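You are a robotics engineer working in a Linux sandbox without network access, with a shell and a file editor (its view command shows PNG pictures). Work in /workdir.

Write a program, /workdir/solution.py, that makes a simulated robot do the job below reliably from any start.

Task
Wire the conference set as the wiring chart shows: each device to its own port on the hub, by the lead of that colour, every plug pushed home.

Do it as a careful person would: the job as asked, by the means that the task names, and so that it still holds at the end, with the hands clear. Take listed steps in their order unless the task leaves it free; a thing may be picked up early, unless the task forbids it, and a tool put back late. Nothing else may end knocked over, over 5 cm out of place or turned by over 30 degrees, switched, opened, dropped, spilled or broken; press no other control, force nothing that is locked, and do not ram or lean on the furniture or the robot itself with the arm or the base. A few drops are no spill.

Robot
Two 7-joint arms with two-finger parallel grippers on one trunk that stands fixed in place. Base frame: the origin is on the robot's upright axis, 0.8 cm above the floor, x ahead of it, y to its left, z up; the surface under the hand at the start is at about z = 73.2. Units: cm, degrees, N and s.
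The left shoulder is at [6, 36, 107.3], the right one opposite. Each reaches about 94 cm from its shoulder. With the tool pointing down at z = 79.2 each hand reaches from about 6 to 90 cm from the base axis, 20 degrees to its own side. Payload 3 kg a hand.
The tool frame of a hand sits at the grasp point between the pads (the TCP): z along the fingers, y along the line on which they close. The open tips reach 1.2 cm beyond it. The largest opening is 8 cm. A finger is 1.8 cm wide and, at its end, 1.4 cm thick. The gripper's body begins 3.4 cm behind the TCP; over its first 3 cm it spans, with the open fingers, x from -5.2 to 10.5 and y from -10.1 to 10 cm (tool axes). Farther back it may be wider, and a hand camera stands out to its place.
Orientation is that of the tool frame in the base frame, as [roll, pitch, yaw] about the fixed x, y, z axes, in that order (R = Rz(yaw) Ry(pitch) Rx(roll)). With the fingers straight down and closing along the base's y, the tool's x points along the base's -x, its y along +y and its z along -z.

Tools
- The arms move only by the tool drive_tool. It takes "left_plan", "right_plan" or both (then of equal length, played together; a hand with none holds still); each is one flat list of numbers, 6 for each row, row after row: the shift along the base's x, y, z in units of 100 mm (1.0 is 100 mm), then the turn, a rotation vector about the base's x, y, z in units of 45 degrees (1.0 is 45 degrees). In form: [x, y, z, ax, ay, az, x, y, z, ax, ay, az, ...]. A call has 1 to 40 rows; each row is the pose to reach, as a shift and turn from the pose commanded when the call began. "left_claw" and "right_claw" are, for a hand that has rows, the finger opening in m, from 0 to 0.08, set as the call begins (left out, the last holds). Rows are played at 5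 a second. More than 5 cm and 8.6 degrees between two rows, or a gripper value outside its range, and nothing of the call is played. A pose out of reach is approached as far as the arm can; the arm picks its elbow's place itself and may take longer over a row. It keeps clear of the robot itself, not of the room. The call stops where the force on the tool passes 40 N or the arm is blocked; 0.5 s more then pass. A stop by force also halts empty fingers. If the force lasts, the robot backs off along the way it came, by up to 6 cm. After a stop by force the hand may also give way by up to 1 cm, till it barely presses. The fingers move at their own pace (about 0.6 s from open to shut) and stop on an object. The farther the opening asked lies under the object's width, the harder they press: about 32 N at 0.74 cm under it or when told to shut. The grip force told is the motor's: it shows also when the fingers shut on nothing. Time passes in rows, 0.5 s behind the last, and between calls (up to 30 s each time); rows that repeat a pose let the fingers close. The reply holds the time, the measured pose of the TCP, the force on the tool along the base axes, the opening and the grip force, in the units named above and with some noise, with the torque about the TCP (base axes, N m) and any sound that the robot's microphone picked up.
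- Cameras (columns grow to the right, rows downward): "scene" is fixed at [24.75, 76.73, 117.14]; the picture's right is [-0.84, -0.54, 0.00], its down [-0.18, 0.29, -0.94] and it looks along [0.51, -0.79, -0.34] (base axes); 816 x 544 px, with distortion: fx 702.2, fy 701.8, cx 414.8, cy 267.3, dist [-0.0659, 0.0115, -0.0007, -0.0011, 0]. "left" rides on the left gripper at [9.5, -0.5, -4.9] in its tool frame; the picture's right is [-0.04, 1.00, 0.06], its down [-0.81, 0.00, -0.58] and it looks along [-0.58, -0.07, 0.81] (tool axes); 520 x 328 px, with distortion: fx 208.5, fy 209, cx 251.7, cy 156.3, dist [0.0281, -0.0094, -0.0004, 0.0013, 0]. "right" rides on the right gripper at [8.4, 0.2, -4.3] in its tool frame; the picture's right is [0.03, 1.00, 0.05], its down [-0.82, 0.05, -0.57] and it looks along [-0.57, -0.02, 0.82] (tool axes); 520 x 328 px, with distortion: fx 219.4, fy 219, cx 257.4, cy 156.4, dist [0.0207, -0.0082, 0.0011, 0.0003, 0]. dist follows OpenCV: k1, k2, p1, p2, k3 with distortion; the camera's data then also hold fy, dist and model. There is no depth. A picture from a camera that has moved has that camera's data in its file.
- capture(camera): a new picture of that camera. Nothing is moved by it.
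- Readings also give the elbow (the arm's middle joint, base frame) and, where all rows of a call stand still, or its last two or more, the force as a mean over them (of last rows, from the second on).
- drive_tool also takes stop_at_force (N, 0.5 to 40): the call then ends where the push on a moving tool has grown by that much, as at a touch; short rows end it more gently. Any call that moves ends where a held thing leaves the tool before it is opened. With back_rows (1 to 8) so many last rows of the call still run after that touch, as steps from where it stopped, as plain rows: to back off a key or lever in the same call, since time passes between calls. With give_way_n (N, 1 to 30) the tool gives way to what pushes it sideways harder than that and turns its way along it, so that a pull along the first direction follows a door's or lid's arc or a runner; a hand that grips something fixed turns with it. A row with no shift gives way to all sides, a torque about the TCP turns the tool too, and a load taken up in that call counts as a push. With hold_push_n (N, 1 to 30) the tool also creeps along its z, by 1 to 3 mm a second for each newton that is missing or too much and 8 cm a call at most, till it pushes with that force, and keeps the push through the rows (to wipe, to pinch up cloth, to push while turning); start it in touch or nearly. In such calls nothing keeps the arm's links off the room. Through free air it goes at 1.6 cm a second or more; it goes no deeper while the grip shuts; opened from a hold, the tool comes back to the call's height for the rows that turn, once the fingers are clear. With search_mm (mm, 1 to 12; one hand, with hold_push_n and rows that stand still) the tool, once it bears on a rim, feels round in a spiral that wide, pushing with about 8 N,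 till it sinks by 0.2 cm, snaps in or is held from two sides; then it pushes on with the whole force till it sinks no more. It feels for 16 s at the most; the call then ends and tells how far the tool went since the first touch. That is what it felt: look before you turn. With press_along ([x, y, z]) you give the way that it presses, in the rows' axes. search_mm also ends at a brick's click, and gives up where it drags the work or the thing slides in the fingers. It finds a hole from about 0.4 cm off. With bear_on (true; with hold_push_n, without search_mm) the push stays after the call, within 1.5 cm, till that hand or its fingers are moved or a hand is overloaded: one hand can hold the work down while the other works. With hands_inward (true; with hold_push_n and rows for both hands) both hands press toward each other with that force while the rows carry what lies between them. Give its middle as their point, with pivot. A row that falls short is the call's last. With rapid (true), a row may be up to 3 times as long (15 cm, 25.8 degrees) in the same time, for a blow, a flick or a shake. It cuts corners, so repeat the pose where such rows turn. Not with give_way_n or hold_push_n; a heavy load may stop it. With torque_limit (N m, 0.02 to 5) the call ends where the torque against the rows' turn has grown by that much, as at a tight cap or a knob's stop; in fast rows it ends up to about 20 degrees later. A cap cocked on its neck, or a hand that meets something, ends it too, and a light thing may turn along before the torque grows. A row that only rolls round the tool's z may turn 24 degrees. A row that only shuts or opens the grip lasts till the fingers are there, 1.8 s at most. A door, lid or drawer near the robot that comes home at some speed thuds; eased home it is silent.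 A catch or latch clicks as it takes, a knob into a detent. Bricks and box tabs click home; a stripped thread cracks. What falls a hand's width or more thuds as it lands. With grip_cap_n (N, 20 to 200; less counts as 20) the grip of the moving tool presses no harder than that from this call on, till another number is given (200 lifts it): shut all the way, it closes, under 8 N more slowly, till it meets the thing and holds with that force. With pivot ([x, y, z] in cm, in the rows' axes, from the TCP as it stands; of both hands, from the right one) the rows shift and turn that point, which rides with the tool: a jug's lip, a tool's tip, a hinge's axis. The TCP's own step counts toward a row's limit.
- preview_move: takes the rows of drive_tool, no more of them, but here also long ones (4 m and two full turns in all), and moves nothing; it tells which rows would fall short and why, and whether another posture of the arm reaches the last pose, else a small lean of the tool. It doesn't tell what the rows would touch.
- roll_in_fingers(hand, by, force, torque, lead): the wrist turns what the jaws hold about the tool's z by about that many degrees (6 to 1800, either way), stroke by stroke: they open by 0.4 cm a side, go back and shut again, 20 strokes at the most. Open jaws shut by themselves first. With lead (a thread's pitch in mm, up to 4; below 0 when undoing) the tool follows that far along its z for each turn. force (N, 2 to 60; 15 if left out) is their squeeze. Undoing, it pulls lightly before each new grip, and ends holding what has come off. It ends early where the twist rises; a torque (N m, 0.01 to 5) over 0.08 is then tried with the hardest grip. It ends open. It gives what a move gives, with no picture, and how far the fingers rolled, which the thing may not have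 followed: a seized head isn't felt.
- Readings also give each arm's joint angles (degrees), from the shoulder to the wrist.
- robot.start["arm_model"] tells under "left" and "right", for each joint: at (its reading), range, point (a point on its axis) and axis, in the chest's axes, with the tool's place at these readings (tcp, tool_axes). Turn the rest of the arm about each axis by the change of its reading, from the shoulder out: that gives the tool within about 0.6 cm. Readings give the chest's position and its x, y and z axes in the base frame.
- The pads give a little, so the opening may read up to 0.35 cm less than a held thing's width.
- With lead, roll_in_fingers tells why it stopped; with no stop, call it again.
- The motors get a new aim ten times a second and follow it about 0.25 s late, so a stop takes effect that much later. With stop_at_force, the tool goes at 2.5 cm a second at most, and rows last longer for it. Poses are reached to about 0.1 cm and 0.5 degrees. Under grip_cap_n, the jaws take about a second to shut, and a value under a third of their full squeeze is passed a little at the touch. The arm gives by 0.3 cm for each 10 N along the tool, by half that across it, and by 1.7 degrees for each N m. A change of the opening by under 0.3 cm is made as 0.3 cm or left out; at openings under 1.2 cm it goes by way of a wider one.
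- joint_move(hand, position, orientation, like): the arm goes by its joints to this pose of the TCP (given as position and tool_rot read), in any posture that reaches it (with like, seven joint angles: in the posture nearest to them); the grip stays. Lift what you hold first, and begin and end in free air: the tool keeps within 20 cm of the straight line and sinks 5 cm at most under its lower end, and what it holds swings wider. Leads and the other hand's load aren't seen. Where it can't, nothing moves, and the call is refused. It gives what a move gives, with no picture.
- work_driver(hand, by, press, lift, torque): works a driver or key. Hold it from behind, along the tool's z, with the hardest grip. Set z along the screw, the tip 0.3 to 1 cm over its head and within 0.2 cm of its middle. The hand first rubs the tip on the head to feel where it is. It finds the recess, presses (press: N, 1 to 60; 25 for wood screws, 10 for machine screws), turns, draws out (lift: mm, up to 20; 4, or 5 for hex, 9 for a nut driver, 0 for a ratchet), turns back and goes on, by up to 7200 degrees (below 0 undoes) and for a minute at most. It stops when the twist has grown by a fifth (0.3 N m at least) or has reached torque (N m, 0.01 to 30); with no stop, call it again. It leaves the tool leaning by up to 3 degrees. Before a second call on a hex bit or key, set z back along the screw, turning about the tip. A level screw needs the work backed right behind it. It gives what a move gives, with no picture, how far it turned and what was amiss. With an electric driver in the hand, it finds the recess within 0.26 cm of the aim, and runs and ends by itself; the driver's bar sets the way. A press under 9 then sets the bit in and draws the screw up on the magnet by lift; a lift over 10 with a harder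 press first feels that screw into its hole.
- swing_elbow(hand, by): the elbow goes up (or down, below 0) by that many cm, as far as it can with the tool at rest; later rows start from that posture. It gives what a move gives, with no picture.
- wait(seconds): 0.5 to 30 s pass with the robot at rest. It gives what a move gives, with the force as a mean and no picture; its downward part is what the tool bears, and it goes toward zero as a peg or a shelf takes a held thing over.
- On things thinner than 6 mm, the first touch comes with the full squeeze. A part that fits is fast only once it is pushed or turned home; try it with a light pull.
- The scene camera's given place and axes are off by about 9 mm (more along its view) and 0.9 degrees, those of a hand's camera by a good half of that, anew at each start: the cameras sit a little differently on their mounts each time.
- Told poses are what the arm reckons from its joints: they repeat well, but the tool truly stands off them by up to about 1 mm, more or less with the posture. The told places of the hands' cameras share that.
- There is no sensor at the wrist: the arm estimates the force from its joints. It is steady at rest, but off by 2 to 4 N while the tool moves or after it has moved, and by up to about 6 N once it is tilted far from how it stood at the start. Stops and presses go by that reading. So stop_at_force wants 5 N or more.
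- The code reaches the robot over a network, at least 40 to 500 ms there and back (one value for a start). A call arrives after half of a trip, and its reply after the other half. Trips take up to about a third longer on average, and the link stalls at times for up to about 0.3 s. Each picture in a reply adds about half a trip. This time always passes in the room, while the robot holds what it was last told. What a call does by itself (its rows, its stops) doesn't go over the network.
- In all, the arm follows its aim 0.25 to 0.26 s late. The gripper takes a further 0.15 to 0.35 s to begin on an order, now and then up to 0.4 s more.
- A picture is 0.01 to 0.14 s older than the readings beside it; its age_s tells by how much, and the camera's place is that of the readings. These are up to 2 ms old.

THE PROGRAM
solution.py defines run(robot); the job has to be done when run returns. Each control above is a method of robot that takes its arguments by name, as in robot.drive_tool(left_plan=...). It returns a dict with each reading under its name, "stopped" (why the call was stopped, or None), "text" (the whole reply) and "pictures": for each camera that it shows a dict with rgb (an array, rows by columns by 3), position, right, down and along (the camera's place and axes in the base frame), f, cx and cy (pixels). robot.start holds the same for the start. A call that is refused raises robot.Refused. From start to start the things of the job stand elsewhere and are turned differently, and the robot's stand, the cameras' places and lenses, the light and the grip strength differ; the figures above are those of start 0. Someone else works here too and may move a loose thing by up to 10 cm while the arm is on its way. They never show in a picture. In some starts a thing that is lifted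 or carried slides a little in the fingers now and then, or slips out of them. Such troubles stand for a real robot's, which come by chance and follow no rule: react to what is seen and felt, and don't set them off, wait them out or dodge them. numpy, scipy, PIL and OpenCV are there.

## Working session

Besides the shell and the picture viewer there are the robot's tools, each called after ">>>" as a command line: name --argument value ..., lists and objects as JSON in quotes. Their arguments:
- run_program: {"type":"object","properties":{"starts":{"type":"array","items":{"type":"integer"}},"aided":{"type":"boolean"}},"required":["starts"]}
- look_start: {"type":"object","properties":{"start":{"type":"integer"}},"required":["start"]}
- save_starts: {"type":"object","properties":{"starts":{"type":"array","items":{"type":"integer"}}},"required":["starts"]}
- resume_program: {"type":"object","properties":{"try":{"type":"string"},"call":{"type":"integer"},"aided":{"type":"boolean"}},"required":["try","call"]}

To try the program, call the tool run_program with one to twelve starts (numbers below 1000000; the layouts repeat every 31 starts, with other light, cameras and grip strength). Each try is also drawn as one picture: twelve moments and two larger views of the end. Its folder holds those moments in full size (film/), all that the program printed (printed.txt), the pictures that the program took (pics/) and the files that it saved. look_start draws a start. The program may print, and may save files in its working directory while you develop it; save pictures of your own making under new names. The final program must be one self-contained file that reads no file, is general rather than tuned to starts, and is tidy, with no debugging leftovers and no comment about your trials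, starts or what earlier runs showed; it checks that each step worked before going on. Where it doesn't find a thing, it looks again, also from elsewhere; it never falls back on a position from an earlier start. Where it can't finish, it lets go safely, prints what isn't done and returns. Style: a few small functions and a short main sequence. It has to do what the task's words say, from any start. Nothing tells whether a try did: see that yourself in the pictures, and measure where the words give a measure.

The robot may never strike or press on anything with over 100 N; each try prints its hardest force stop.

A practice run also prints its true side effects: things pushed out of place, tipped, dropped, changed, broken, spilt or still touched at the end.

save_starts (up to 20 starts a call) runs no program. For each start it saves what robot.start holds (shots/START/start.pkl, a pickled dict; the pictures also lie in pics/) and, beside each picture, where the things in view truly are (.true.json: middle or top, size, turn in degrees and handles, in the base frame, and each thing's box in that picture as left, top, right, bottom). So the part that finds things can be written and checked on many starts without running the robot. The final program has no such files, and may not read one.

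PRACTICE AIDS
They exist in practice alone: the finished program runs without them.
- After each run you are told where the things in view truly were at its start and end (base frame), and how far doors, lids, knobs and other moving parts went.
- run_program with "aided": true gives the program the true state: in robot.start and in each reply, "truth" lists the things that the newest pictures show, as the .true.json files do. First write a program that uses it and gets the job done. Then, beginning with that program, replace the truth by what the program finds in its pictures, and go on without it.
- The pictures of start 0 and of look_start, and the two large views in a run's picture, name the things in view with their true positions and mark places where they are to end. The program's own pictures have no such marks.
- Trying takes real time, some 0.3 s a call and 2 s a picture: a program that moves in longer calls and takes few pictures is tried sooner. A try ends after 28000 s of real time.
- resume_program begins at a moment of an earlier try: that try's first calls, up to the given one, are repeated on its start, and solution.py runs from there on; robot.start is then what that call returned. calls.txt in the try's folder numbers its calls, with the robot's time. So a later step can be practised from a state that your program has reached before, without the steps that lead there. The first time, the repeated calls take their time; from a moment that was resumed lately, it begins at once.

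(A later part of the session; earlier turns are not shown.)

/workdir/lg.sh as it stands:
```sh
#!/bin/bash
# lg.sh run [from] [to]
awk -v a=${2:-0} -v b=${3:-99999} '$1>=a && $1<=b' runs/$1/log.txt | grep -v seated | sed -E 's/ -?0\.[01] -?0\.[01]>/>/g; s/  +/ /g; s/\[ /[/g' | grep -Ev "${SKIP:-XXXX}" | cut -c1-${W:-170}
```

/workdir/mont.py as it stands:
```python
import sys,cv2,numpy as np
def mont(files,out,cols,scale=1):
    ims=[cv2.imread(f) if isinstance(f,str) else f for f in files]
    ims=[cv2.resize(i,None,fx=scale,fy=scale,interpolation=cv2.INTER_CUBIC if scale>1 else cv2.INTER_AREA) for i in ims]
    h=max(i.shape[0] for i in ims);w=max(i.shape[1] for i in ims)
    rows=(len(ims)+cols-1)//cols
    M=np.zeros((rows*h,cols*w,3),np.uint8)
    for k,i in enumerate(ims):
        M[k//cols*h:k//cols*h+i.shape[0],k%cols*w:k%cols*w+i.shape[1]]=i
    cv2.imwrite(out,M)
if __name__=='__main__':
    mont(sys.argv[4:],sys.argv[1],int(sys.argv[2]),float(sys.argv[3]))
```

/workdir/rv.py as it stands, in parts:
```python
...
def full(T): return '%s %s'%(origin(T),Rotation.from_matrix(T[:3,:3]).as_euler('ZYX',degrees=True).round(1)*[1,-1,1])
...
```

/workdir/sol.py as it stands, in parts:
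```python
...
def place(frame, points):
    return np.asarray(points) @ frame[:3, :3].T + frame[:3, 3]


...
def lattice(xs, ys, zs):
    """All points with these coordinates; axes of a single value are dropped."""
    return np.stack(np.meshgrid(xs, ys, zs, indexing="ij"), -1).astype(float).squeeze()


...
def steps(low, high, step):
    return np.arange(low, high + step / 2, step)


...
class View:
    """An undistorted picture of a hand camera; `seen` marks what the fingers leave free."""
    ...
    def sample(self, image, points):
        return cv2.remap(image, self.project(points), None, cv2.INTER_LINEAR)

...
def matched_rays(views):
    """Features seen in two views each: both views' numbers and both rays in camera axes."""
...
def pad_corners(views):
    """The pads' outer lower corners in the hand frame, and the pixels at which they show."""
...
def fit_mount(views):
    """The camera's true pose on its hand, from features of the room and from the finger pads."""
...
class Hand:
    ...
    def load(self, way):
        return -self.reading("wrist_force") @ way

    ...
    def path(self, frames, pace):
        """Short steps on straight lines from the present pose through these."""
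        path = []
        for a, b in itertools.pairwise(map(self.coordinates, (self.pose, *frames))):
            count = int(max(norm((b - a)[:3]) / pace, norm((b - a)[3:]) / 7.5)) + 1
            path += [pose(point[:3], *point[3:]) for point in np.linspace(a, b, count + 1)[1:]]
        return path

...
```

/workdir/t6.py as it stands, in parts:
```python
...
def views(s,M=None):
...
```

```bash
cd /workdir && cat src/b_camera.py src/c_ports.py src/d_leads.py
```

```text
# ---------------------------------------------------------------- cameras

def told_pose(picture):
    matrix = shift(*picture["position"])
    axes = np.column_stack([picture["right"], picture["down"], picture["along"]])
    matrix[:3, :3] = Rotation.from_matrix(axes).as_matrix()
    return matrix


class View:
    """An undistorted picture of a hand camera; `seen` marks what the fingers leave free."""

    def __init__(self, picture, hand, mount, gap):
        self.picture, self.hand, self.gap = picture, hand, gap
        self.camera = hand @ mount
        self.lens = np.array([[picture["f"], 0, picture["cx"]],
                              [0, picture.get("fy", picture["f"]), picture["cy"]], [0, 0, 1]])
        self.projection = self.lens @ inv(self.camera)[:3]
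        rgb = np.asarray(picture["rgb"], np.uint8)
        maps = cv2.initUndistortRectifyMap(self.lens, np.array(picture.get("dist", [0.0] * 5)), None,
                                           self.lens, rgb.shape[1::-1], cv2.CV_32FC1)
        self.rgb = cv2.remap(rgb, *maps, cv2.INTER_CUBIC, borderMode=cv2.BORDER_REPLICATE).astype(np.float32)
        self.grey = self.rgb.mean(2)
        self.seen = cv2.remap(np.ones_like(self.grey), *maps, cv2.INTER_NEAREST)
        for side in (1, -1):
            for part in (corners((-1, 1), (-0.05, 1.5), (-1.05, 0.7)),
                         np.r_[corners((-1, 1), (0.7, 1.5), 0.4), corners((-1.2, 1.2), (0.9, 3), (2.2, 4))]):
                self.cover(self.seen, place(hand, (part + (0, gap / 2, 0)) * (1, side, 1)))
        self.cover(self.seen, place(hand, corners((-2, 2), (-10, 10), (3.3, 6))))

    def project(self, points):
        image = place(self.projection, points)
        return (image[..., :2] / np.maximum(image[..., 2:], 0.5)).astype(np.float32)

    def sample(self, image, points):
        return cv2.remap(image, self.project(points), None, cv2.INTER_LINEAR)

    def cover(self, mask, points):
        """Clear the mask where the convex body with these corners shows."""
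        cv2.fillConvexPoly(mask, cv2.convexHull(self.project(points).round().astype(np.int32)), 0)


def matched_rays(views):
    """Features seen in two views each: both views' numbers and both rays in camera axes."""
    sift, found, pairs = cv2.SIFT_create(contrastThreshold=0.02, enable_precise_upscale=True), [], []
    for view in views:
        mask = cv2.erode(view.seen, disc(5)).astype(np.uint8)
        points, looks = sift.detectAndCompute(view.grey.astype(np.uint8), mask)
        rays = np.array([(*point.pt, 1) for point in points]).reshape(-1, 3) @ inv(view.lens).T
        found.append((rays / norm(rays, axis=1, keepdims=True), looks))
    for i, j in itertools.combinations([k for k in range(len(views)) if len(found[k][0]) > 1], 2):
        for best, second in cv2.BFMatcher().knnMatch(found[i][1], found[j][1], 2):
            if best.distance < 0.75 * second.distance:
                pairs.append((i, j, found[i][0][best.queryIdx], found[j][0][best.trainIdx]))
    if len(pairs) < 50:
        raise Setback("too little is in view to calibrate a camera")
    return map(np.array, zip(*pairs))


def steepest_rise(positions, profile):
    slope = np.gradient(profile)
    near = abs(positions - positions[slope.argmax()]) < 0.12
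    return np.average(positions, weights=near * np.maximum(slope - 0.4 * slope.max(), 1e-9))


def pad_corners(views):
    """The pads' outer lower corners in the hand frame, and the pixels at which they show."""
    view, still = views[0], np.median([view.grey for view in views], axis=0)
    span, points, pixels = steps(-0.25, 0.25, 0.01), [], []
    pattern = np.pad(np.zeros((14, 28), np.float32), ((0, 7), (7, 0)), constant_values=1)
    for side in (1, -1):
        corner = np.array([-0.9, side * (view.gap / 2 + 0.92), -0.94])
        around = corner + lattice(0, side * steps(-1.6, 1.25, 0.05), steps(-1.25, 2.3, 0.05))
        match = cv2.matchTemplate(np.log(view.sample(still, place(view.hand, around)) + 5), pattern, cv2.TM_CCOEFF)
        rough = around[14:, 7:][np.unravel_index(match.argmax(), match.shape)]
        across = lattice(0, side * span, steps(0.4, 1.0, 0.05))
        down = lattice(0, side * steps(-0.65, -0.25, 0.05), -span)
        out = steepest_rise(span, view.sample(still, place(view.hand, rough + across)).mean(1))
        low = steepest_rise(span, view.sample(still, place(view.hand, rough + down)).mean(0))
        points.append(corner)
        pixels.append(view.project(place(view.hand, rough + (0, side * out, -low))))
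    return np.array(points), np.array(pixels)


def fit_mount(views):
    """The camera's true pose on its hand, from features of the room and from the finger pads."""
    first, second, rays_a, rays_b = matched_rays(views)
    hands = np.array([view.hand for view in views])
    told = inv(views[0].hand) @ views[0].camera

    def mount(x):
        return told @ pose(x[:3], *x[3:])

    def ray_misses(x):
        cameras = hands @ mount(x)
        a = np.einsum("nij,nj->ni", cameras[first, :3, :3], rays_a)
        b = np.einsum("nij,nj->ni", cameras[second, :3, :3], rays_b)
        base = cameras[second, :3, 3] - cameras[first, :3, 3]
        scale = np.hypot(norm(np.cross(base, a), axis=1), norm(np.cross(base, b), axis=1))
        return views[0].lens[0, 0] * (np.cross(base, a) * b).sum(1) / (scale + 1e-9)

    def pad_misses(x):
        image = place(views[0].lens @ inv(mount(x))[:3], pads)
        miss = image[:, :2] / image[:, 2:] - pixels
        return np.r_[8 * miss.mean(0), 2 * (miss[0] - miss[1])]

    x = np.zeros(6)
    for tolerance in (4, 1.5, 0.5):
        x = least_squares(ray_misses, x, loss="cauchy", f_scale=tolerance).x
    pads, pixels = pad_corners([View(view.picture, view.hand, mount(x), view.gap) for view in views])
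    for tolerance in (1.5, 1, 0.6, 0.6):
        weight = 1 / (1 + (ray_misses(x) / tolerance) ** 2)
        x = least_squares(lambda x: np.r_[weight * ray_misses(x), pad_misses(x)], x).x
    return mount(x)

# ---------------------------------------------------------------- finding boxes and their ports

def socket_layers(colour, y, z, blur):
    """How far plate and hole cover the points (y, z) round a socket's middle."""
    def rounded(size, radius):
        dy, dz = abs(y) - size[0] / 2 + radius, abs(z) - size[1] / 2 + radius
        outside = np.hypot(np.maximum(dy, 0), np.maximum(dz, 0)) + np.minimum(np.maximum(dy, dz), 0) - radius
        return 0.5 - 0.5 * np.tanh(outside / blur)
    return rounded(PLATE, 0.2), rounded(LEADS[colour].hole, 0.32 if colour == "black" else 0.02)


def label_layer(text, y, z):
    """How far the lettering covers the points (y, z) round a label's middle."""
    canvas = np.zeros((60, 200), np.uint8)
    cv2.putText(canvas, text, (15, 40), cv2.FONT_HERSHEY_SIMPLEX, 1, 255, 3)
    left, top, width, height = cv2.boundingRect(canvas)
    columns = left + width * (0.5 - y / 4.42) - 0.5
    rows = top + height * (0.5 - z * len(text) / 4.4) - 0.5
    canvas = cv2.GaussianBlur(canvas.astype(np.float32) / 255, (0, 0), 2)
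    return cv2.remap(canvas, columns.astype(np.float32), rows.astype(np.float32), cv2.INTER_LINEAR)


def face_pattern(name, y, z):
    box = BOXES[name]
    pattern = np.full(y.shape, box.shade)
    for colour, offset in box.ports.items():
        plate, hole = socket_layers(colour, y - offset, z - PORT_HEIGHT, 0.08)
        ink = 0.4 if box.shade > 1 else 1.15
        pattern += (1 - box.shade) * plate - 0.72 * hole
        pattern += (ink - box.shade) * label_layer(LEADS[colour].label, y - offset, z - 5.1)
    return pattern.astype(np.float32)


def fine_detail(image, seen):
    """The logarithm of the image without its shading; zero where it is not seen."""
    image = np.log(image + 6) * seen
    shading = cv2.blur(image, (15, 15)) / (cv2.blur(seen, (15, 15)) + 1e-4)
    return cv2.GaussianBlur((image - shading) * seen, (0, 0), 0.8)


def search_box(views, name, guess, ahead, aside, rise, turn):
    """Search round a guess for the box's lettered front: its pose and how well it matches."""
    cell, half = 0.125, max(BOXES[name].ports.values()) + 2.8
    face = lattice(0, steps(-half, half, cell), steps(1.9, 5.7, cell))
    pattern = 100 * face_pattern(name, face[..., 1], face[..., 2])
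    pattern = fine_detail(pattern, np.ones_like(pattern))
    strip = lattice(0, steps(aside[0] - half, aside[1] + half, cell), steps(1.9 - rise, 5.7 + rise, cell))
    best = guess, -1.0
    for x, yaw in itertools.product(steps(*ahead, 0.7), steps(-turn, turn, 4 if name == "hub" else 8)):
        frame = guess @ pose((x, np.mean(aside), 0), yaw) @ shift(y=-np.mean(aside))
        points, scores = place(frame, strip), []
        for view in views:
            seen = (view.sample(view.seen, points) > 0.99).astype(np.float32)
            detail = fine_detail(view.sample(view.grey, points), seen)
            energy = cv2.matchTemplate(detail ** 2 + 1e-3, np.ones_like(pattern), cv2.TM_CCORR)
            scores.append(cv2.matchTemplate(detail, pattern, cv2.TM_CCORR) / np.sqrt(energy) / norm(pattern))
        score = np.mean(scores, axis=0)
        if score.max() > best[1]:
            i, j = np.unravel_index(score.argmax(), score.shape)
            best = frame @ shift(0, aside[0] + i * cell, j * cell - rise), score.max()
    return best


def refine_box(views, name, guess, colours):
    """Fit plates and holes of these open ports: the box's pose and how well they match.

    A single view only shifts the front within its plane.
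    """
    def moved(x):
        return guess @ (pose(x[:3], 10 * x[3]) if len(views) > 1 else shift(0, x[1], x[2]))

    patch = lattice(0, steps(-1.65, 1.65, 0.05), steps(-1.3, 1.3, 0.05))
    y, z = patch[..., 1], patch[..., 2]
    ports = {colour: patch + (0, BOXES[name].ports[colour], PORT_HEIGHT) for colour in colours}

    def sightings(frame, blur):
        for view, (colour, points) in itertools.product(views, ports.items()):
            seen = view.sample(cv2.erode(view.seen, disc(3)), place(frame, points)) > 0.99
            plate, hole = socket_layers(colour, y, z, blur)
            if seen.mean() > 0.6 and seen[hole > 0.5].mean() > 0.9:
                shading = np.linalg.qr(np.stack([y ** 0, y, z], -1)[seen])[0]
                model = np.linalg.qr(np.stack([y ** 0, y, z, plate, hole], -1)[seen])[0]
                yield view, points, seen, shading, model

    def unexplained(frame, view, points, seen, shading, model):
        grey = view.sample(view.grey, place(frame, points))[seen]
        return (grey - model @ (grey @ model)) / (np.std(grey - shading @ (grey @ shading)) + 0.1)

    def misfit(x):
        return np.concatenate([unexplained(moved(x), *sighting) for sighting in found] + [x])

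    def slopes(x):
        return np.array([misfit(x + step) - misfit(x - step) for step in 0.02 * np.eye(4)]).T / 0.04

    x = np.zeros(4)
    for blur in (0.2, 0.08):
        found = list(sightings(moved(x), blur))
        if len({id(sighting[0]) for sighting in found}) < len(views):
            return guess, 0.0
        x = least_squares(misfit, x, slopes, loss="soft_l1", f_scale=0.4, xtol=1e-3, max_nfev=25).x
    return moved(x), np.median([1 - np.mean(unexplained(moved(x), *sighting) ** 2) for sighting in found])


# ---------------------------------------------------------------- finding the table and the leads

CELL = 0.15
GRID = lattice(steps(0.7, 34, CELL), steps(-62, 62, CELL), 0.45)
ON_TABLE = (1, 1, 0.05, 10, 2, 1)  # how freely a plug may lie: x, y, z, yaw, pitch, roll


def area(mask):
    return mask.sum() * CELL ** 2


def distances(mask):
    return CELL * cv2.distanceTransform((~mask).astype(np.uint8), cv2.DIST_L2, 5)


def look_up(values, points):
    """The values that a map of the desk holds at these points."""
    cells = ((points - GRID[0, 0])[:, :2] / CELL).astype(int).clip(0, np.array(values.shape) - 1)
    return values[cells[:, 0], cells[:, 1]]


def find_desk(views, guess):
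    """The table's front edge: the strongest straight change of colour near the guess."""
    strip, best = lattice(steps(-14, 14, 0.25), steps(-40, 40, 1), 0), (guess, 0.0)
    for yaw in steps(-24, 24, 0.5):
        frame, change = guess @ pose((0, 0, 0), yaw), 0
        for view in views:
            seen = view.sample(view.seen, place(frame, strip)) > 0.99
            light = np.log(view.sample(view.rgb, place(frame, strip)) + 6)
            change += (np.clip(light[3:] - light[:-3], -0.3, 0.3) * (seen[3:] & seen[:-3])[..., None]).sum(1)
        strength = norm(change, axis=1)
        if strength.max() > best[1]:
            best = frame @ shift(strip[strength.argmax(), 0, 0] + 0.4), strength.max()
    return best[0]


def lead_colours(rgb, seen):
    """Where a top view shows each lead's colour, judged against the table round about."""
    def peaks(strength, least):
        return (strength > least) & (strength > 0.4 * cv2.dilate(strength, disc(4)))

    rgb = cv2.GaussianBlur(rgb, (0, 0), 0.7)
    table = cv2.medianBlur(np.where(seen[..., None], rgb, np.median(rgb[seen], axis=0)).astype(np.uint8), 51)
    red, green, blue = cv2.split(np.log((rgb + 3) / (table + 3.0)))
    dark = cv2.morphologyEx(np.log(rgb[..., :2].max(2) * seen + 3), cv2.MORPH_BLACKHAT, disc(1.2 / CELL))
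    masks = {"red": peaks(red - green, np.maximum(0.22, 0.7 * (green - blue))),
             "blue": peaks(blue - red, np.maximum(0.4, -0.8 * green))}
    other = cv2.dilate((masks["red"] | masks["blue"]).astype(np.uint8), disc(1)) > 0
    masks["yellow"] = peaks(red - blue, np.maximum(0.3, 2 * (red - green))) & (red > -0.45) & ~other
    masks["black"] = peaks(dark, 0.5) & ~other & ~masks["yellow"]
    return masks


class Survey:
    """A map of the leads on the table, put together from several views."""

    def __init__(self, views, desk, solids):
        self.desk, self.views, self.points = desk, views, place(desk, GRID)
        self.masks = {colour: np.zeros(GRID.shape[:2], bool) for colour in LEADS}
        self.source, nearest = np.zeros(GRID.shape[:2], int), np.full(GRID.shape[:2], np.inf)
        for number, view in enumerate(views):
            free = view.seen.copy()
            for frame, *extent in solids:
                view.cover(free, place(frame, corners(*extent)))
            seen = view.sample(cv2.erode(free, disc(2)), self.points) > 0.99
            distance = np.where(seen, norm(self.points - origin(view.camera), axis=2), np.inf)
            for colour, mask in lead_colours(view.sample(view.rgb, self.points), seen).items():
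                self.masks[colour] = np.where(distance < nearest, mask, self.masks[colour])
            self.source[distance < nearest] = number
            nearest = np.minimum(nearest, distance)
        self.hidden = np.isinf(nearest)
        for colour, mask in self.masks.items():
            _, labels, stats, _ = cv2.connectedComponentsWithStats(mask.astype(np.uint8))
            self.masks[colour] = mask & (stats[labels, cv2.CC_STAT_AREA] * CELL ** 2 > 0.5)

    def others(self, colour, *plugs):
        """Where the other leads lie. These plugs' metal tips, which mirror any colour, are left out."""
        mask = np.any([mask for other, mask in self.masks.items() if other != colour], axis=0)
        for plug in plugs:
            mask &= ~within(self.points, plug, (-2.5, 3.3), (-1.15, 1.15))
        return mask

    def plugs(self, colour):
        """Poses of what looks like a plug of this colour with its cable, the likeliest first."""
        lead, span = LEADS[colour], steps(-4.2, 4.2, CELL)
        image = np.where(self.masks[colour], 1, 0.4 * (self.others(colour) | self.hidden)).astype(np.float32)
        yaws, scores = steps(0, 350, 10), []
        for yaw in yaws:
            x, y, _ = np.moveaxis(place(pose((0, 0, 0), -yaw), lattice(span, span, 0)), -1, 0)
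            edge = np.maximum(abs(x) - BODY / 2, abs(y) - lead.width / 2)
            tail = (abs(y) < 0.3) & (abs(x) > BODY / 2) & (abs(x) < 4)
            parts = ((1, (edge < 0) & (abs(y) > 0.25)), (-1, (edge > 0.25) & (edge < 0.7) & (abs(y) > 0.6)),
                     (0.3, tail & (x < 0)), (-0.3, tail & (x > 0)))
            scores.append(cv2.filter2D(image, -1, sum(weight * part / part.sum() for weight, part in parts)))
        score, turn, found = np.max(scores, axis=0), np.argmax(scores, axis=0), []
        while score.max() > 0.65:
            cell = np.unravel_index(score.argmax(), score.shape)
            guess = self.desk @ pose((*GRID[cell][:2], lead.height / 2), yaws[turn[cell]])
            plug, match = fit_plug(self.views[self.source[cell]], colour, guess, ON_TABLE, 0.6)
            if score.max() + match > 1.45:
                found.append(plug)
            score[norm(GRID - GRID[cell], axis=2) < 5] = 0
        return found


TINTS = {"red": (1, -1, 0), "blue": (-1, 0, 1), "yellow": (2, 0, -2), "black": (0, -1, 0)}


def plug_outline(view, colour, frame):
    """Points on the body's outline, in the plug's frame, and their outward normals in the picture."""
    lead = LEADS[colour]
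    half = np.array([BODY, lead.width, lead.height]) / 2
    if colour == "black":
        turns = np.radians(steps(0, 340, 20))
        shape = np.array([(x, np.cos(turn), np.sin(turn)) for x in (-1, 1) for turn in turns])
        shape = np.concatenate([shape * (half - bevel) for bevel in ((0.08, 0, 0), (0, 0.08, 0.08))])
    else:
        shape = np.concatenate([corners(*[(-1, 1)] * 3) * (half - bevel) for bevel in 0.08 * (1 - np.eye(3))])
    pixels = view.project(place(frame, shape))
    hull, points, normals = cv2.convexHull(pixels, returnPoints=False).ravel(), [], []
    for a, b in zip(hull, np.roll(hull, -1)):
        side = pixels[b] - pixels[a]
        count = round(min(norm(side), 60) / 2)
        points += [shape[a] + (k + 0.5) / count * (shape[b] - shape[a]) for k in range(count)]
        normals += [np.array([side[1], -side[0]]) / max(norm(side), 1)] * count
    return np.reshape(points, (-1, 3)), np.reshape(normals, (-1, 2))


def plug_edges(view, colour, frame, reach):
    """For each outline point in sight, the nearest clear edge of that colour and its clearness."""
    points, normals = plug_outline(view, colour, frame)
    reach = max(2.0, reach * view.lens[0, 0] / norm(origin(frame) - origin(view.camera)))
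    offsets = steps(-reach - 2.5, reach + 2.5, 0.5)
    pixels = view.project(place(frame, points))
    lines = (pixels[:, None] + offsets[:, None] * normals[:, None]).astype(np.float32)
    rgb = cv2.remap(cv2.GaussianBlur(view.rgb, (0, 0), 0.8), lines, None, cv2.INTER_CUBIC)
    tint = np.log(np.maximum(rgb, 0) + 4) @ TINTS[colour]
    clear = np.clip((tint[:, :-10] - tint[:, 10:] - 0.15) / 0.3, 0, 1)
    strength = clear * norm(np.gradient(np.sqrt(np.maximum(rgb, 0)), axis=1), axis=2)[:, 5:-5]
    best = (strength * (1 - 0.5 * (offsets[5:-5] / reach) ** 2)).argmax(1)
    weights = strength ** 2 * (abs(np.arange(strength.shape[1]) - best[:, None]) <= 3) + 1e-12
    edges = pixels + normals * (weights @ offsets[5:-5] / weights.sum(1))[:, None]
    clear = clear[np.arange(len(best)), best]
    seen = cv2.remap(view.seen, (edges + 2 * normals)[None].astype(np.float32), None, cv2.INTER_NEAREST)[0] > 0
    used = seen if colour == "black" else seen | (clear > 0.5)
    return points[used], normals[used], edges[used], clear[used]


def fit_plug(view, colour, guess, spread, reach):
    """Fit the body's outline: the plug's pose and the share of the outline that is confirmed.

    `spread` is the guess's uncertainty in x, y, z, yaw, pitch and roll.
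    """
    def misses(x):
        frame = guess @ pose(x[:3] * spread[:3], *x[3:] * spread[3:])
        return ((view.project(place(frame, points)) - edges) * normals).sum(1)

    x, frame = np.zeros(6), guess
    for share in (1, 1, 0.6, 0.4, 0.2, 0.1, 0.1):
        points, normals, edges, clear = plug_edges(view, colour, frame, share * reach)
        if clear.sum() < 6:
            return guess, 0.0
        for tolerance in np.array([8, 4, 2, 2]) * share + 0.5:
            slopes = np.array([misses(x + step) - misses(x - step) for step in 0.1 * np.eye(6)]).T / 0.2
            weight = 0.5 * clear / (1 + (misses(x) / tolerance) ** 2) / tolerance ** 2
            x = x - np.linalg.solve(weight * slopes.T @ slopes + np.eye(6), weight * slopes.T @ misses(x) + x)
        frame = guess @ pose(x[:3] * spread[:3], *x[3:] * spread[3:])
    return frame, np.mean(clear * (abs(misses(x)) < 1.2))
```

```bash
cd /workdir && SKIP="map|stretched" W=190 ./lg.sh 017_start36 | tail -75
```

```text
1697 #142 loose blu [8 -29] -111 red [5 4] -99 red [12 39] 78
1697 #142 fetch blue <7.91 -28.85 0.55|-110.8 0.0 0.2> to <7.50 -30.35 0.55|-85.8> left 1.45 [-0. 0.]
1708 #143 hover blue <7.32 -29.03 0.53|-109.7 -2.0 0.0> 0.84 left 1.45 ERR <0.26 -0.08 -0.29|0.3 -2.0 0.0>
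1717 #143 grip 1.63 [7.42 -28.89 1.5 ] [0.3 0.5 2.1]
1750 #147 loose blu [9 -28] -108 red [12 39] 78 red [5 4] -99
1750 #147 fetch blue <8.57 -28.21 0.55|-108.3> to <7.50 -29.71 0.55|-83.3> left 1.45 [-0. 0.]
1761 #148 hover blue <7.95 -28.51 0.53|-106.1 -2.7 0.1> 0.80 left 1.45 ERR <0.24 -0.05 -0.49|-0.1 -2.7 0.1>
1770 #148 grip 1.63 [7.98 -28.29 1.51] [-1.6 0.5 1.2]
1803 #152 loose blu [8 -29] -107 red [5 4] -99 red [12 39] 78
1803 #152 fetch blue <8.22 -28.87 0.55|-107.0> to <7.50 -30.37 0.55|-82.0> left 1.45 [-0. 0.]
1814 #153 hover blue <7.61 -29.09 0.53|-103.6 -1.8 -0.0> 0.80 left 1.45 ERR <0.26 -0.02 -0.49|0.4 -1.8 -0.0>
1822 #153 grip 1.63 [7.62 -28.89 1.5 ] [-2. 0.5 2.3]
1855 #157 loose blu [8 -29] -108 red [5 4] -99 red [12 39] 78
1855 #157 fetch blue <8.35 -29.19 0.55|-107.8 -0.2 0.1> to <7.50 -29.19 0.55|-82.8> left 1.45 [-0. 0.]
1866 #158 hover blue <7.74 -29.42 0.53|-105.5 -2.2 0.0> 0.79 left 1.45 ERR <0.18 -0.05 -0.49|0.5 -2.2 0.0>
1875 #158 grip 1.63 [7.79 -29.24 1.53] [-0.3 2.2 2.3]
1908 #162 loose blu [8 -28] -104 red [5 4] -99 red [12 39] 78
1916 #163 hover blue <7.44 -28.70 0.53|-101.3 -0.5 -0.3> 0.62 right 1.45 ERR <0.41 -0.25 -0.49|-0.3 -0.5 -0.3>
1925 #163 grip 1.63 [7.5 -28.64 1.53] [0.6 2.7 3.2]
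1931 #164 port speaker <25.78 -20.74 -0.18|-1.2> 0.97 ERR <0.89 -0.27 -0.30|-1.2>
1941 #164 press 1.06 [-13. -3. 2.8] False
1958 #164 search [-0.68 -0.24 0.23] False
1958 #164 home [-0.68 -0.24 0.23] 8.28 False
1966 #164 stuck True
1992 #164 press 0.56 [-13.4 -2.4 2.3] False
2000 #164 EVENT [] stopped in row 2 (right hand): the force on the tool passed its limit at 40 N (the readings are from after the stop); the commanded pose is now the measured one <23.71 -20
2001 #164 shove
2001 #164 home [-0.36 0.2 0.14] 19.30 False
2006 #164 stuck True
2025 #164 press 0.34 [-15.9 -3.3 3.8] False
2031 #164 EVENT [] stopped in row 1 (right hand): the force on the tool passed its limit at 52 N (the readings are from after the stop); the commanded pose is now the measured one <23.77 -20
2031 #164 shove
2031 #164 home [-0.3 0.22 0.16] 6.21 False
2035 #164 stuck True
2062 #168 loose red [5 4] -100 red [12 39] 78
2062 #168 hoist red <5.15 4.19 0.55|-99.6> to <7.00 -32.00 0.55|-90.0> left 1.45
2070 #169 hover red <5.00 4.01 0.53|-98.5 -2.0 0.0> 0.81 left 1.45 ERR <0.25 -0.04 -0.29|-0.5 -2.0 0.0>
2079 #169 grip 1.63 [4.99 4.11 1.5 ] [0.2 -0.2 -1. ]
2128 #173 loose red [8 3] 87 red [8 -32] -91
2128 #173 hoist red <7.57 -31.65 0.55|-91.0> to <7.00 -48.00 0.55|-90.0> right 1.45
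2136 #174 hover red <6.87 -32.39 0.51|-90.0 -2.9 -0.3> 0.68 right 1.45 ERR <0.70 -0.25 -0.41|-1.0 -2.9 -0.3>
2144 #174 grip 1.63 [6.9 -32.17 1.54] [-0.1 0.9 0.8]
2194 #178 loose red [8 -13] 87 red [8 -47] -88
2194 #178 hoist red <7.60 -47.27 0.55|-88.1> to <7.00 -48.00 0.55|-90.0> right 1.45
2203 #179 hover red <6.89 -47.98 0.51|-88.9 -2.8 0.2> 0.77 right 1.45 ERR <0.65 -0.13 -0.51|1.1 -2.8 0.2>
2212 #179 grip 1.63 [6.81 -47.79 1.53] [-0.4 1.5 3.5]
2263 #183 loose red [8 -13] 87 red [8 -47] -90
2263 #183 hoist red <7.62 -47.30 0.55|-90.3> to <7.00 -48.00 0.55|-90.0> right 1.45
2272 #184 hover red <6.85 -48.00 0.51|-90.3 -3.5 -0.4> 0.75 right 1.45 ERR <0.68 -0.17 -0.51|0.7 -3.5 -0.4>
2280 #184 grip 1.63 [6.86 -47.82 1.53] [1.3 0.7 2.5]
2332 #188 loose red [8 -14] 83 red [8 -47] -92
2332 #188 hoist red <7.65 -47.23 0.55|-91.8> to <7.00 -48.00 0.55|-90.0> right 1.45
2341 #189 hover red <6.82 -47.79 0.52|-90.4 -2.0 -0.4> 0.57 right 1.45 ERR <0.56 -0.21 -0.60|0.6 -2.0 -0.4>
2349 #189 grip 1.63 [6.79 -47.64 1.53] [-1.4 1.6 5.1]
2400 #193 loose red [8 -14] 86 red [8 -47] -91
2400 #193 fetch red <7.87 -13.98 0.55|86.3> to <7.50 -13.98 0.55|61.3> right 1.45 [-0. 0.]
2409 #194 hover red <8.05 -13.25 0.52|87.0 0.8 0.1> 0.78 right 1.45 ERR <0.67 -0.23 -0.10|1.0 0.8 0.1>
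2418 #194 grip 1.62 [8.05 -13.48 1.52] [1.9 -0.8 3.7]
2450 #198 loose red [7 -15] 63 red [8 -47] -84
2457 #199 hover red <7.24 -14.40 0.52|62.9 -1.6 -0.0> 0.94 left 1.45 ERR <0.27 -0.04 -0.10|-0.1 -1.6 -0.0>
2466 #199 grip 1.62 [7.15 -14.64 1.53] [-0.6 -0.2 3.9]
2471 #200 port hub <24.95 0.03 0.09|0.2> 0.94 ERR <0.01 0.00 -0.03|0.2>
2490 #200 press 0.07 [-8.6 -1.3 -1.3] True
2490 #200 home [-0.06 -0.04 -0.11] 8.70 True
2517 #204 loose red [8 -36] -84
2524 #205 hover red <7.47 -36.79 0.54|-83.8 -1.2 -0.1> 0.71 right 1.45 ERR <0.48 -0.18 -0.48|-2.8 -1.2 -0.1>
2532 #205 grip 1.63 [7.45 -36.52 1.52] [0.3 1.2 3.4]
2538 #206 port camera <25.71 -35.03 -0.17|-0.0> 0.97 ERR <0.82 -0.22 -0.29|-0.0>
2547 #206 press 1.10 [-13. -1.7 3.3] False
2564 #206 search [-0.64 0.08 0.12] False
2564 #206 home [-0.64 0.08 0.12] 12.04 False
2572 #206 stuck True
2596 #206 press 0.58 [-14.5 -3.3 1.8] False
2598 #206 home [-0.34 -0.09 0.1 ] 18.66 True
2624 #210 loose
```

```bash
cd /workdir && for s in 31 33 35 36 38 39; do echo == $s; grep -E " box " runs/017_start$s/log.txt | sed -E 's/ -?0\.[01] -?0\.[01]>/>/g' | awk '{print $4, $(NF-5), $(NF-4), $(NF-2), $(NF-1), $NF}' | tail -5 | tr '\n' ';'; echo; done; ls; cat rv.py | head -30
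```

```text
== 31
power 0.90 0.95 <0.02 0.10 0.02|-5.0>;network 0.97 0.99 <-0.04 0.03 0.05|-1.1>;hub 0.82 0.97 <0.14 0.00 0.03|-0.1>;speaker 0.95 0.97 <0.09 -0.07 -0.05|-0.9>;camera 0.92 0.97 <0.01 -0.09 -0.03|0.0>;
== 33
power 0.87 0.94 <0.25 -0.06 -0.17|0.3>;network 0.95 0.98 <0.06 -0.05 -0.07|-0.7>;hub 0.80 0.96 <0.01 -0.08 0.02|0.5>;speaker 0.96 0.98 <-0.05 -0.06 0.06|-0.4>;camera 0.94 0.98 <0.07 -0.01 0.01|0.0>;
== 35
power 0.88 0.95 <0.19 0.08 -0.15|-1.0>;network 0.96 0.98 <-0.10 0.06 -0.02|1.3>;hub 0.81 0.97 <0.08 0.08 -0.07|0.8>;speaker 0.94 0.97 <0.05 -0.02 -0.03|-0.5>;camera 0.94 0.98 <0.02 0.08 -0.02|0.2>;
== 36
power 0.89 0.95 <0.06 0.03 -0.06|-4.7>;network 0.96 0.98 <-0.03 -0.03 -0.00|-0.2>;hub 0.82 0.97 <0.01 -0.04 -0.05|0.2>;speaker 0.95 0.98 <0.90 -0.08 -0.36|-1.2>;camera 0.95 0.97 <0.82 -0.12 -0.33|-0.0>;
== 38
power 0.88 0.95 <-0.02 -0.02 0.06|-1.9>;network 0.96 0.99 <-0.11 -0.01 0.09|2.1>;hub 0.81 0.98 <0.17 -0.27 -0.02|0.4>;speaker 0.94 0.98 <0.07 -0.24 0.00|-0.0>;camera 0.94 0.98 <-0.08 -0.13 -0.01|-0.9>;
== 39
power 0.90 0.96 <0.21 0.01 0.01|-2.3>;network 0.96 0.98 <0.08 -0.05 0.03|0.5>;hub 0.80 0.98 <0.06 -0.08 0.05|0.3>;speaker 0.96 0.98 <0.07 0.02 0.03|0.3>;camera 0.93 0.96 <-0.12 0.02 0.07|-1.4>;
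__pycache__
base.py
build.sh
ed.py
ex1.py
ex2.py
ex3.py
ex4.py
ex5.py
lay.py
lay2.py
lg.sh
mont.py
pics
runs
rv.py
shots
sol.py
solution.py
src
src_v1
start0
t1.py
t2.py
t3.py
t4.py
t5.py
t6.py
t7.py
t8.py
t9.py
tmp
truth.py
vis.py
x1.py
x2.py
x3.py
x4.py
from sol import *
import pickle,sys,glob
from mont import mont
np.set_printoptions(precision=2,suppress=True,linewidth=200)
def load(run):
    V,M=pickle.load(open(f'/workdir/runs/{run}/views.pkl','rb')); out=[]
    for name,pic,hand,mount,gap,truth in V:
        v=View(pic,hand,mount,gap); v.name=name; v.truth=truth; v.mount=mount; out.append(v)
    return [None]+out,M
def show(v,k=None):
    return np.clip(v.rgb*(k or 150/np.percentile(v.rgb.max(2),70)),0,255).astype(np.uint8)[::-1,::-1,::-1]
def full(T): return '%s %s'%(origin(T),Rotation.from_matrix(T[:3,:3]).as_euler('ZYX',degrees=True).round(1)*[1,-1,1])
def overlay(view,c,T,half=55,k=3):
    im=np.clip(view.rgb*1.6,0,255).astype(np.uint8)[...,::-1]; p=view.project(origin(T)).round().astype(int)
    im=cv2.resize(cv2.getRectSubPix(im.copy(),(2*half+1,)*2,tuple(map(float,p))),None,fx=k,fy=k,interpolation=cv2.INTER_CUBIC)
    for q in view.project(place(T,plug_outline(view,c,T)[0])): cv2.circle(im,tuple(((q-p+half+.5)*k).astype(int)),1,(0,255,0),-1)
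    return im[::-1,::-1]
if __name__=='__main__':
    V,M=load(sys.argv[1]); ks=[int(k) for k in sys.argv[2:]]
    mont([show(V[k]) for k in ks],'tmp/a.png',min(3,len(ks)))
```

```bash
cd /workdir && ls runs | tr '\n' ' '; python3 rv.py 017_start36 8 9 10 11 12 13 14; cat > c1.py <<'E'
from rv import *
import sol
V,M=load(sys.argv[1])
for k in (1,8):
    vs=V[k:k+7]
    first,second,a,b=matched_rays(vs)
    m=fit_mount(vs); told=vs[0].mount
    print(len(first), full(inv(told)@m), 'pairs', {(i,j):int(((first==i)&(second==j)).sum()) for i in range(7) for j in range(i+1,7)})
    pads,pix=pad_corners([View(v.picture,v.hand,m,v.gap) for v in vs])
    im=place(vs[0].lens@inv(m)[:3],pads); print(im[:,:2]/im[:,2:]-pix, pix)
E
python3 c1.py 017_start36
```

```text
003_start0 004_start0 005_start0 006_start0 007_start1 007_start11 007_start14 007_start17 007_start2 007_start20 007_start21 007_start22 007_start29 007_start3 007_start5 007_start7 008_start1 008_start14 009_start1 009_start14 010_start14 011_start1 011_start14 011_start3 012_start14 013_start14 013_start31 013_start33 013_start35 013_start36 013_start37 014_start0 014_start16 014_start8 014_start9 015_start31 016_start33 017_start31 017_start33 017_start35 017_start36 017_start38 017_start39 802 [ 0.36  0.05 -0.35] [-0.3  0.   0.3] pairs {(0, 1): 65, (0, 2): 30, (0, 3): 41, (0, 4): 27, (0, 5): 42, (0, 6): 27, (1, 2): 35, (1, 3): 36, (1, 4): 29, (1, 5): 54, (1, 6): 39, (2, 3): 34, (2, 4): 20, (2, 5): 36, (2, 6): 23, (3, 4): 62, (3, 5): 45, (3, 6): 28, (4, 5): 36, (4, 6): 22, (5, 6): 71}
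[[ 0.01 -0.19]
 [ 0.01  0.18]] [[285.46 229.71]
 [195.26 226.55]]
1042 [-0.3  -0.1   0.76] [-0.5 -1.1 -0.2] pairs {(0, 1): 125, (0, 2): 37, (0, 3): 69, (0, 4): 49, (0, 5): 53, (0, 6): 50, (1, 2): 32, (1, 3): 28, (1, 4): 23, (1, 5): 40, (1, 6): 24, (2, 3): 46, (2, 4): 34, (2, 5): 22, (2, 6): 45, (3, 4): 104, (3, 5): 78, (3, 6): 44, (4, 5): 48, (4, 6): 28, (5, 6): 63}
[[ 8.82 -1.13]
 [ 0.32  0.12]] [[295.07 237.77]
 [191.95 248.63]]
```

View /workdir/tmp/a.png

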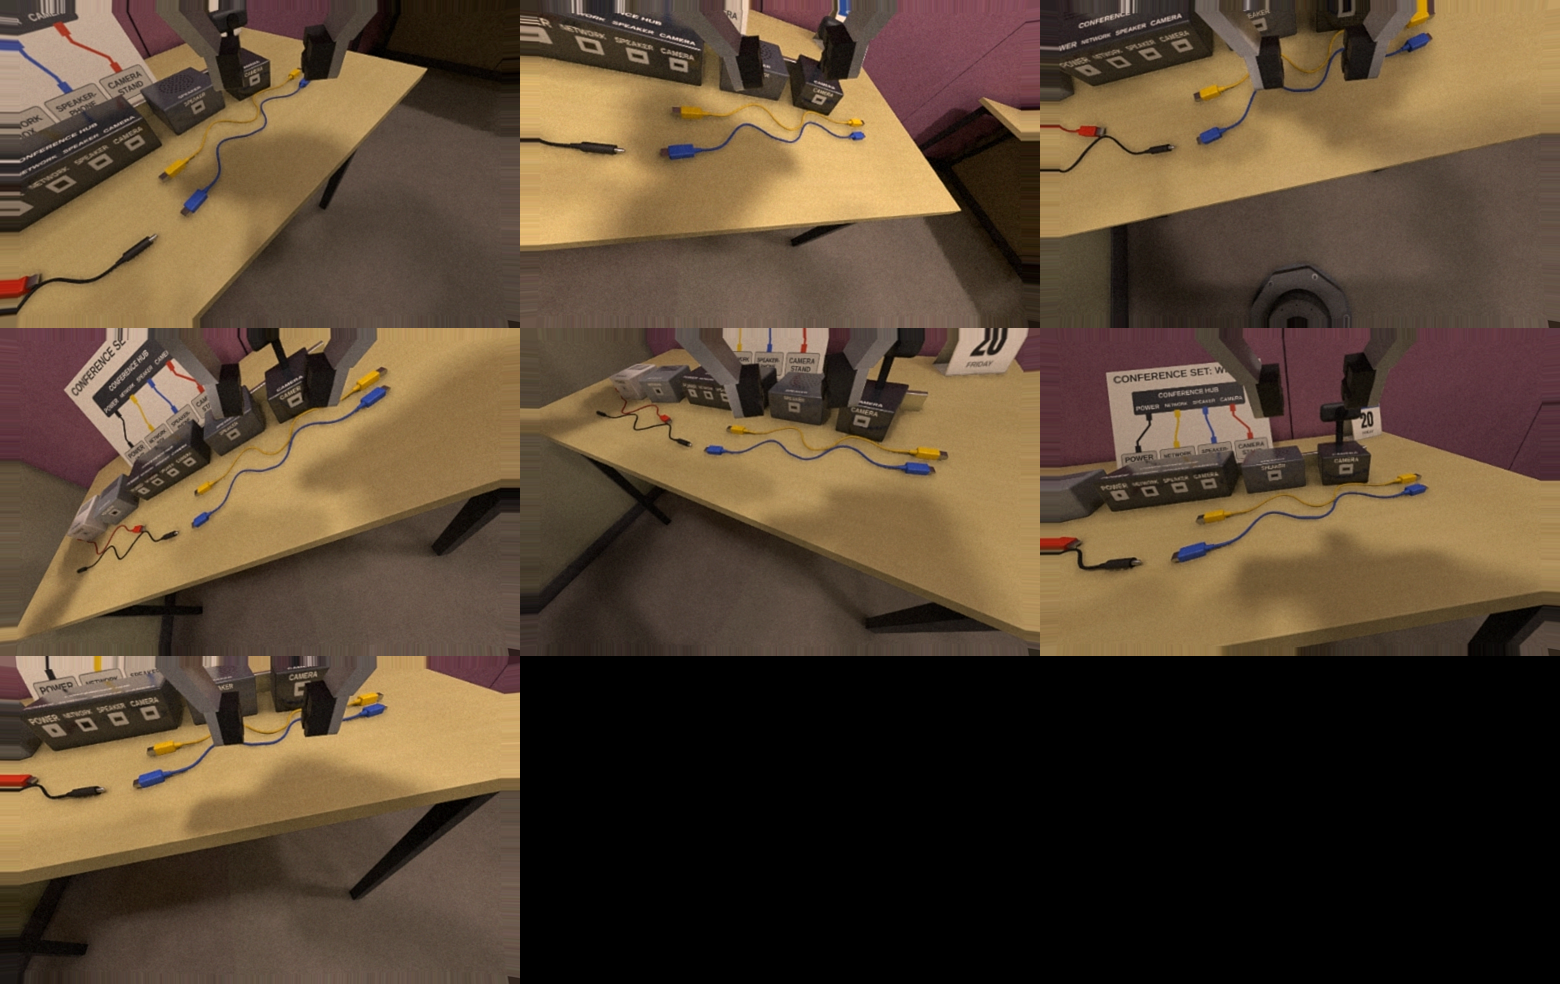

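```bash
cd /workdir && cat > c2.py <<'E'
from rv import *
import os
# cache calibration views + box views
out={}
for run in sorted(os.listdir('runs')):
    f=f'runs/{run}/views.pkl'
    if not os.path.exists(f): continue
    try: V,M=pickle.load(open(f,'rb'))
    except Exception as e: print(run,'x'); continue
    if len(V)<24 or len(V[0])!=6: print(run,'short'); continue
    s=run.split('start')[1]
    print(run,[v[0][0] for v in V[:16]], V[0][4])
    out[s]=V[:24]
pickle.dump(out,open('tmp/cal.pkl','wb'))
print(len(out))
E
python3 c2.py | tail -50 | cut -c1-130; du -sh runs tmp; df -h . | tail -1
```

```text
008_start1 ['l', 'l', 'l', 'l', 'l', 'l', 'l', 'r', 'r', 'r', 'r', 'r', 'r', 'r', 'l', 'l'] 3.02
008_start14 ['l', 'l', 'l', 'l', 'l', 'l', 'l', 'r', 'r', 'r', 'r', 'r', 'r', 'r', 'r', 'r'] 3.04
009_start1 ['l', 'l', 'l', 'l', 'l', 'l', 'l', 'r', 'r', 'r', 'r', 'r', 'r', 'r', 'l', 'l'] 3.02
009_start14 ['l', 'l', 'l', 'l', 'l', 'l', 'l', 'r', 'r', 'r', 'r', 'r', 'r', 'r', 'r', 'r'] 3.04
010_start14 ['l', 'l', 'l', 'l', 'l', 'l', 'l', 'r', 'r', 'r', 'r', 'r', 'r', 'r', 'r', 'r'] 3.04
011_start1 ['l', 'l', 'l', 'l', 'l', 'l', 'l', 'r', 'r', 'r', 'r', 'r', 'r', 'r', 'l', 'l'] 3.02
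011_start14 ['l', 'l', 'l', 'l', 'l', 'l', 'l', 'r', 'r', 'r', 'r', 'r', 'r', 'r', 'r', 'r'] 3.04
011_start3 ['l', 'l', 'l', 'l', 'l', 'l', 'l', 'r', 'r', 'r', 'r', 'r', 'r', 'r', 'r', 'r'] 2.96
012_start14 short
013_start14 ['l', 'l', 'l', 'l', 'l', 'l', 'l', 'r', 'r', 'r', 'r', 'r', 'r', 'r', 'r', 'r'] 3.04
013_start31 ['l', 'l', 'l', 'l', 'l', 'l', 'l', 'r', 'r', 'r', 'r', 'r', 'r', 'r', 'l', 'l'] 3.01
013_start33 ['l', 'l', 'l', 'l', 'l', 'l', 'l', 'r', 'r', 'r', 'r', 'r', 'r', 'r', 'l', 'l'] 2.97
013_start35 ['l', 'l', 'l', 'l', 'l', 'l', 'l', 'r', 'r', 'r', 'r', 'r', 'r', 'r', 'l', 'l'] 2.94
013_start36 ['l', 'l', 'l', 'l', 'l', 'l', 'l', 'r', 'r', 'r', 'r', 'r', 'r', 'r', 'l', 'l'] 3.04
013_start37 ['l', 'l', 'l', 'l', 'l', 'l', 'l', 'r', 'r', 'r', 'r', 'r', 'r', 'r', 'r', 'r'] 3.04
014_start0 ['l', 'l', 'l', 'l', 'l', 'l', 'l', 'r', 'r', 'r', 'r', 'r', 'r', 'r', 'l', 'l'] 2.98
014_start16 ['l', 'l', 'l', 'l', 'l', 'l', 'l', 'r', 'r', 'r', 'r', 'r', 'r', 'r', 'r', 'r'] 2.97
014_start8 ['l', 'l', 'l', 'l', 'l', 'l', 'l', 'r', 'r', 'r', 'r', 'r', 'r', 'r', 'l', 'l'] 3.04
014_start9 ['l', 'l', 'l', 'l', 'l', 'l', 'l', 'r', 'r', 'r', 'r', 'r', 'r', 'r', 'l', 'l'] 3.0
017_start31 ['l', 'l', 'l', 'l', 'l', 'l', 'l', 'r', 'r', 'r', 'r', 'r', 'r', 'r', 'l', 'l'] 3.01
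017_start33 ['l', 'l', 'l', 'l', 'l', 'l', 'l', 'r', 'r', 'r', 'r', 'r', 'r', 'r', 'l', 'l'] 2.97
017_start35 ['l', 'l', 'l', 'l', 'l', 'l', 'l', 'r', 'r', 'r', 'r', 'r', 'r', 'r', 'l', 'l'] 2.94
017_start36 ['l', 'l', 'l', 'l', 'l', 'l', 'l', 'r', 'r', 'r', 'r', 'r', 'r', 'r', 'l', 'l'] 3.04
017_start38 ['l', 'l', 'l', 'l', 'l', 'l', 'l', 'r', 'r', 'r', 'r', 'r', 'r', 'r', 'r', 'r'] 2.99
017_start39 ['l', 'l', 'l', 'l', 'l', 'l', 'l', 'r', 'r', 'r', 'r', 'r', 'r', 'r', 'l', 'l'] 3.03
14
3.2G	runs
172M	tmp
/dev/vda        252G  4.8G   77G   6% /
```

```bash
cd /workdir && cat > c3.py <<'E'
from rv import *
import sol
D=pickle.load(open('tmp/cal.pkl','rb')); ims=[]
for s,V in D.items():
    for k in (0,7):
        vs=[View(p,h,m,g) for _,p,h,m,g,_ in V[k:k+7]]
        m=fit_mount(vs); vs=[View(v.picture,v.hand,m,v.gap) for v in vs]
        v=vs[0]
        pts=place(v.hand,np.array([-0.9,0,-0.94])+lattice(0,steps(-4,4,0.045),steps(-1.3,2.3,0.045)))
        G=np.array([w.grey for w in vs])
        a=np.concatenate([v.sample(im,pts).T[::-1,::-1] for im in (np.median(G,0),np.sort(G,0)[-3:].mean(0))],0)
        ims.append(cv2.cvtColor(np.clip(a*1.5,0,255).astype(np.uint8),cv2.COLOR_GRAY2BGR))
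        cv2.putText(ims[-1],s+'lr'[k>0],(2,12),0,0.4,(0,255,0))
mont(ims,'tmp/a.png',7)
E
python3 c3.py
```

```text
(no output)
```

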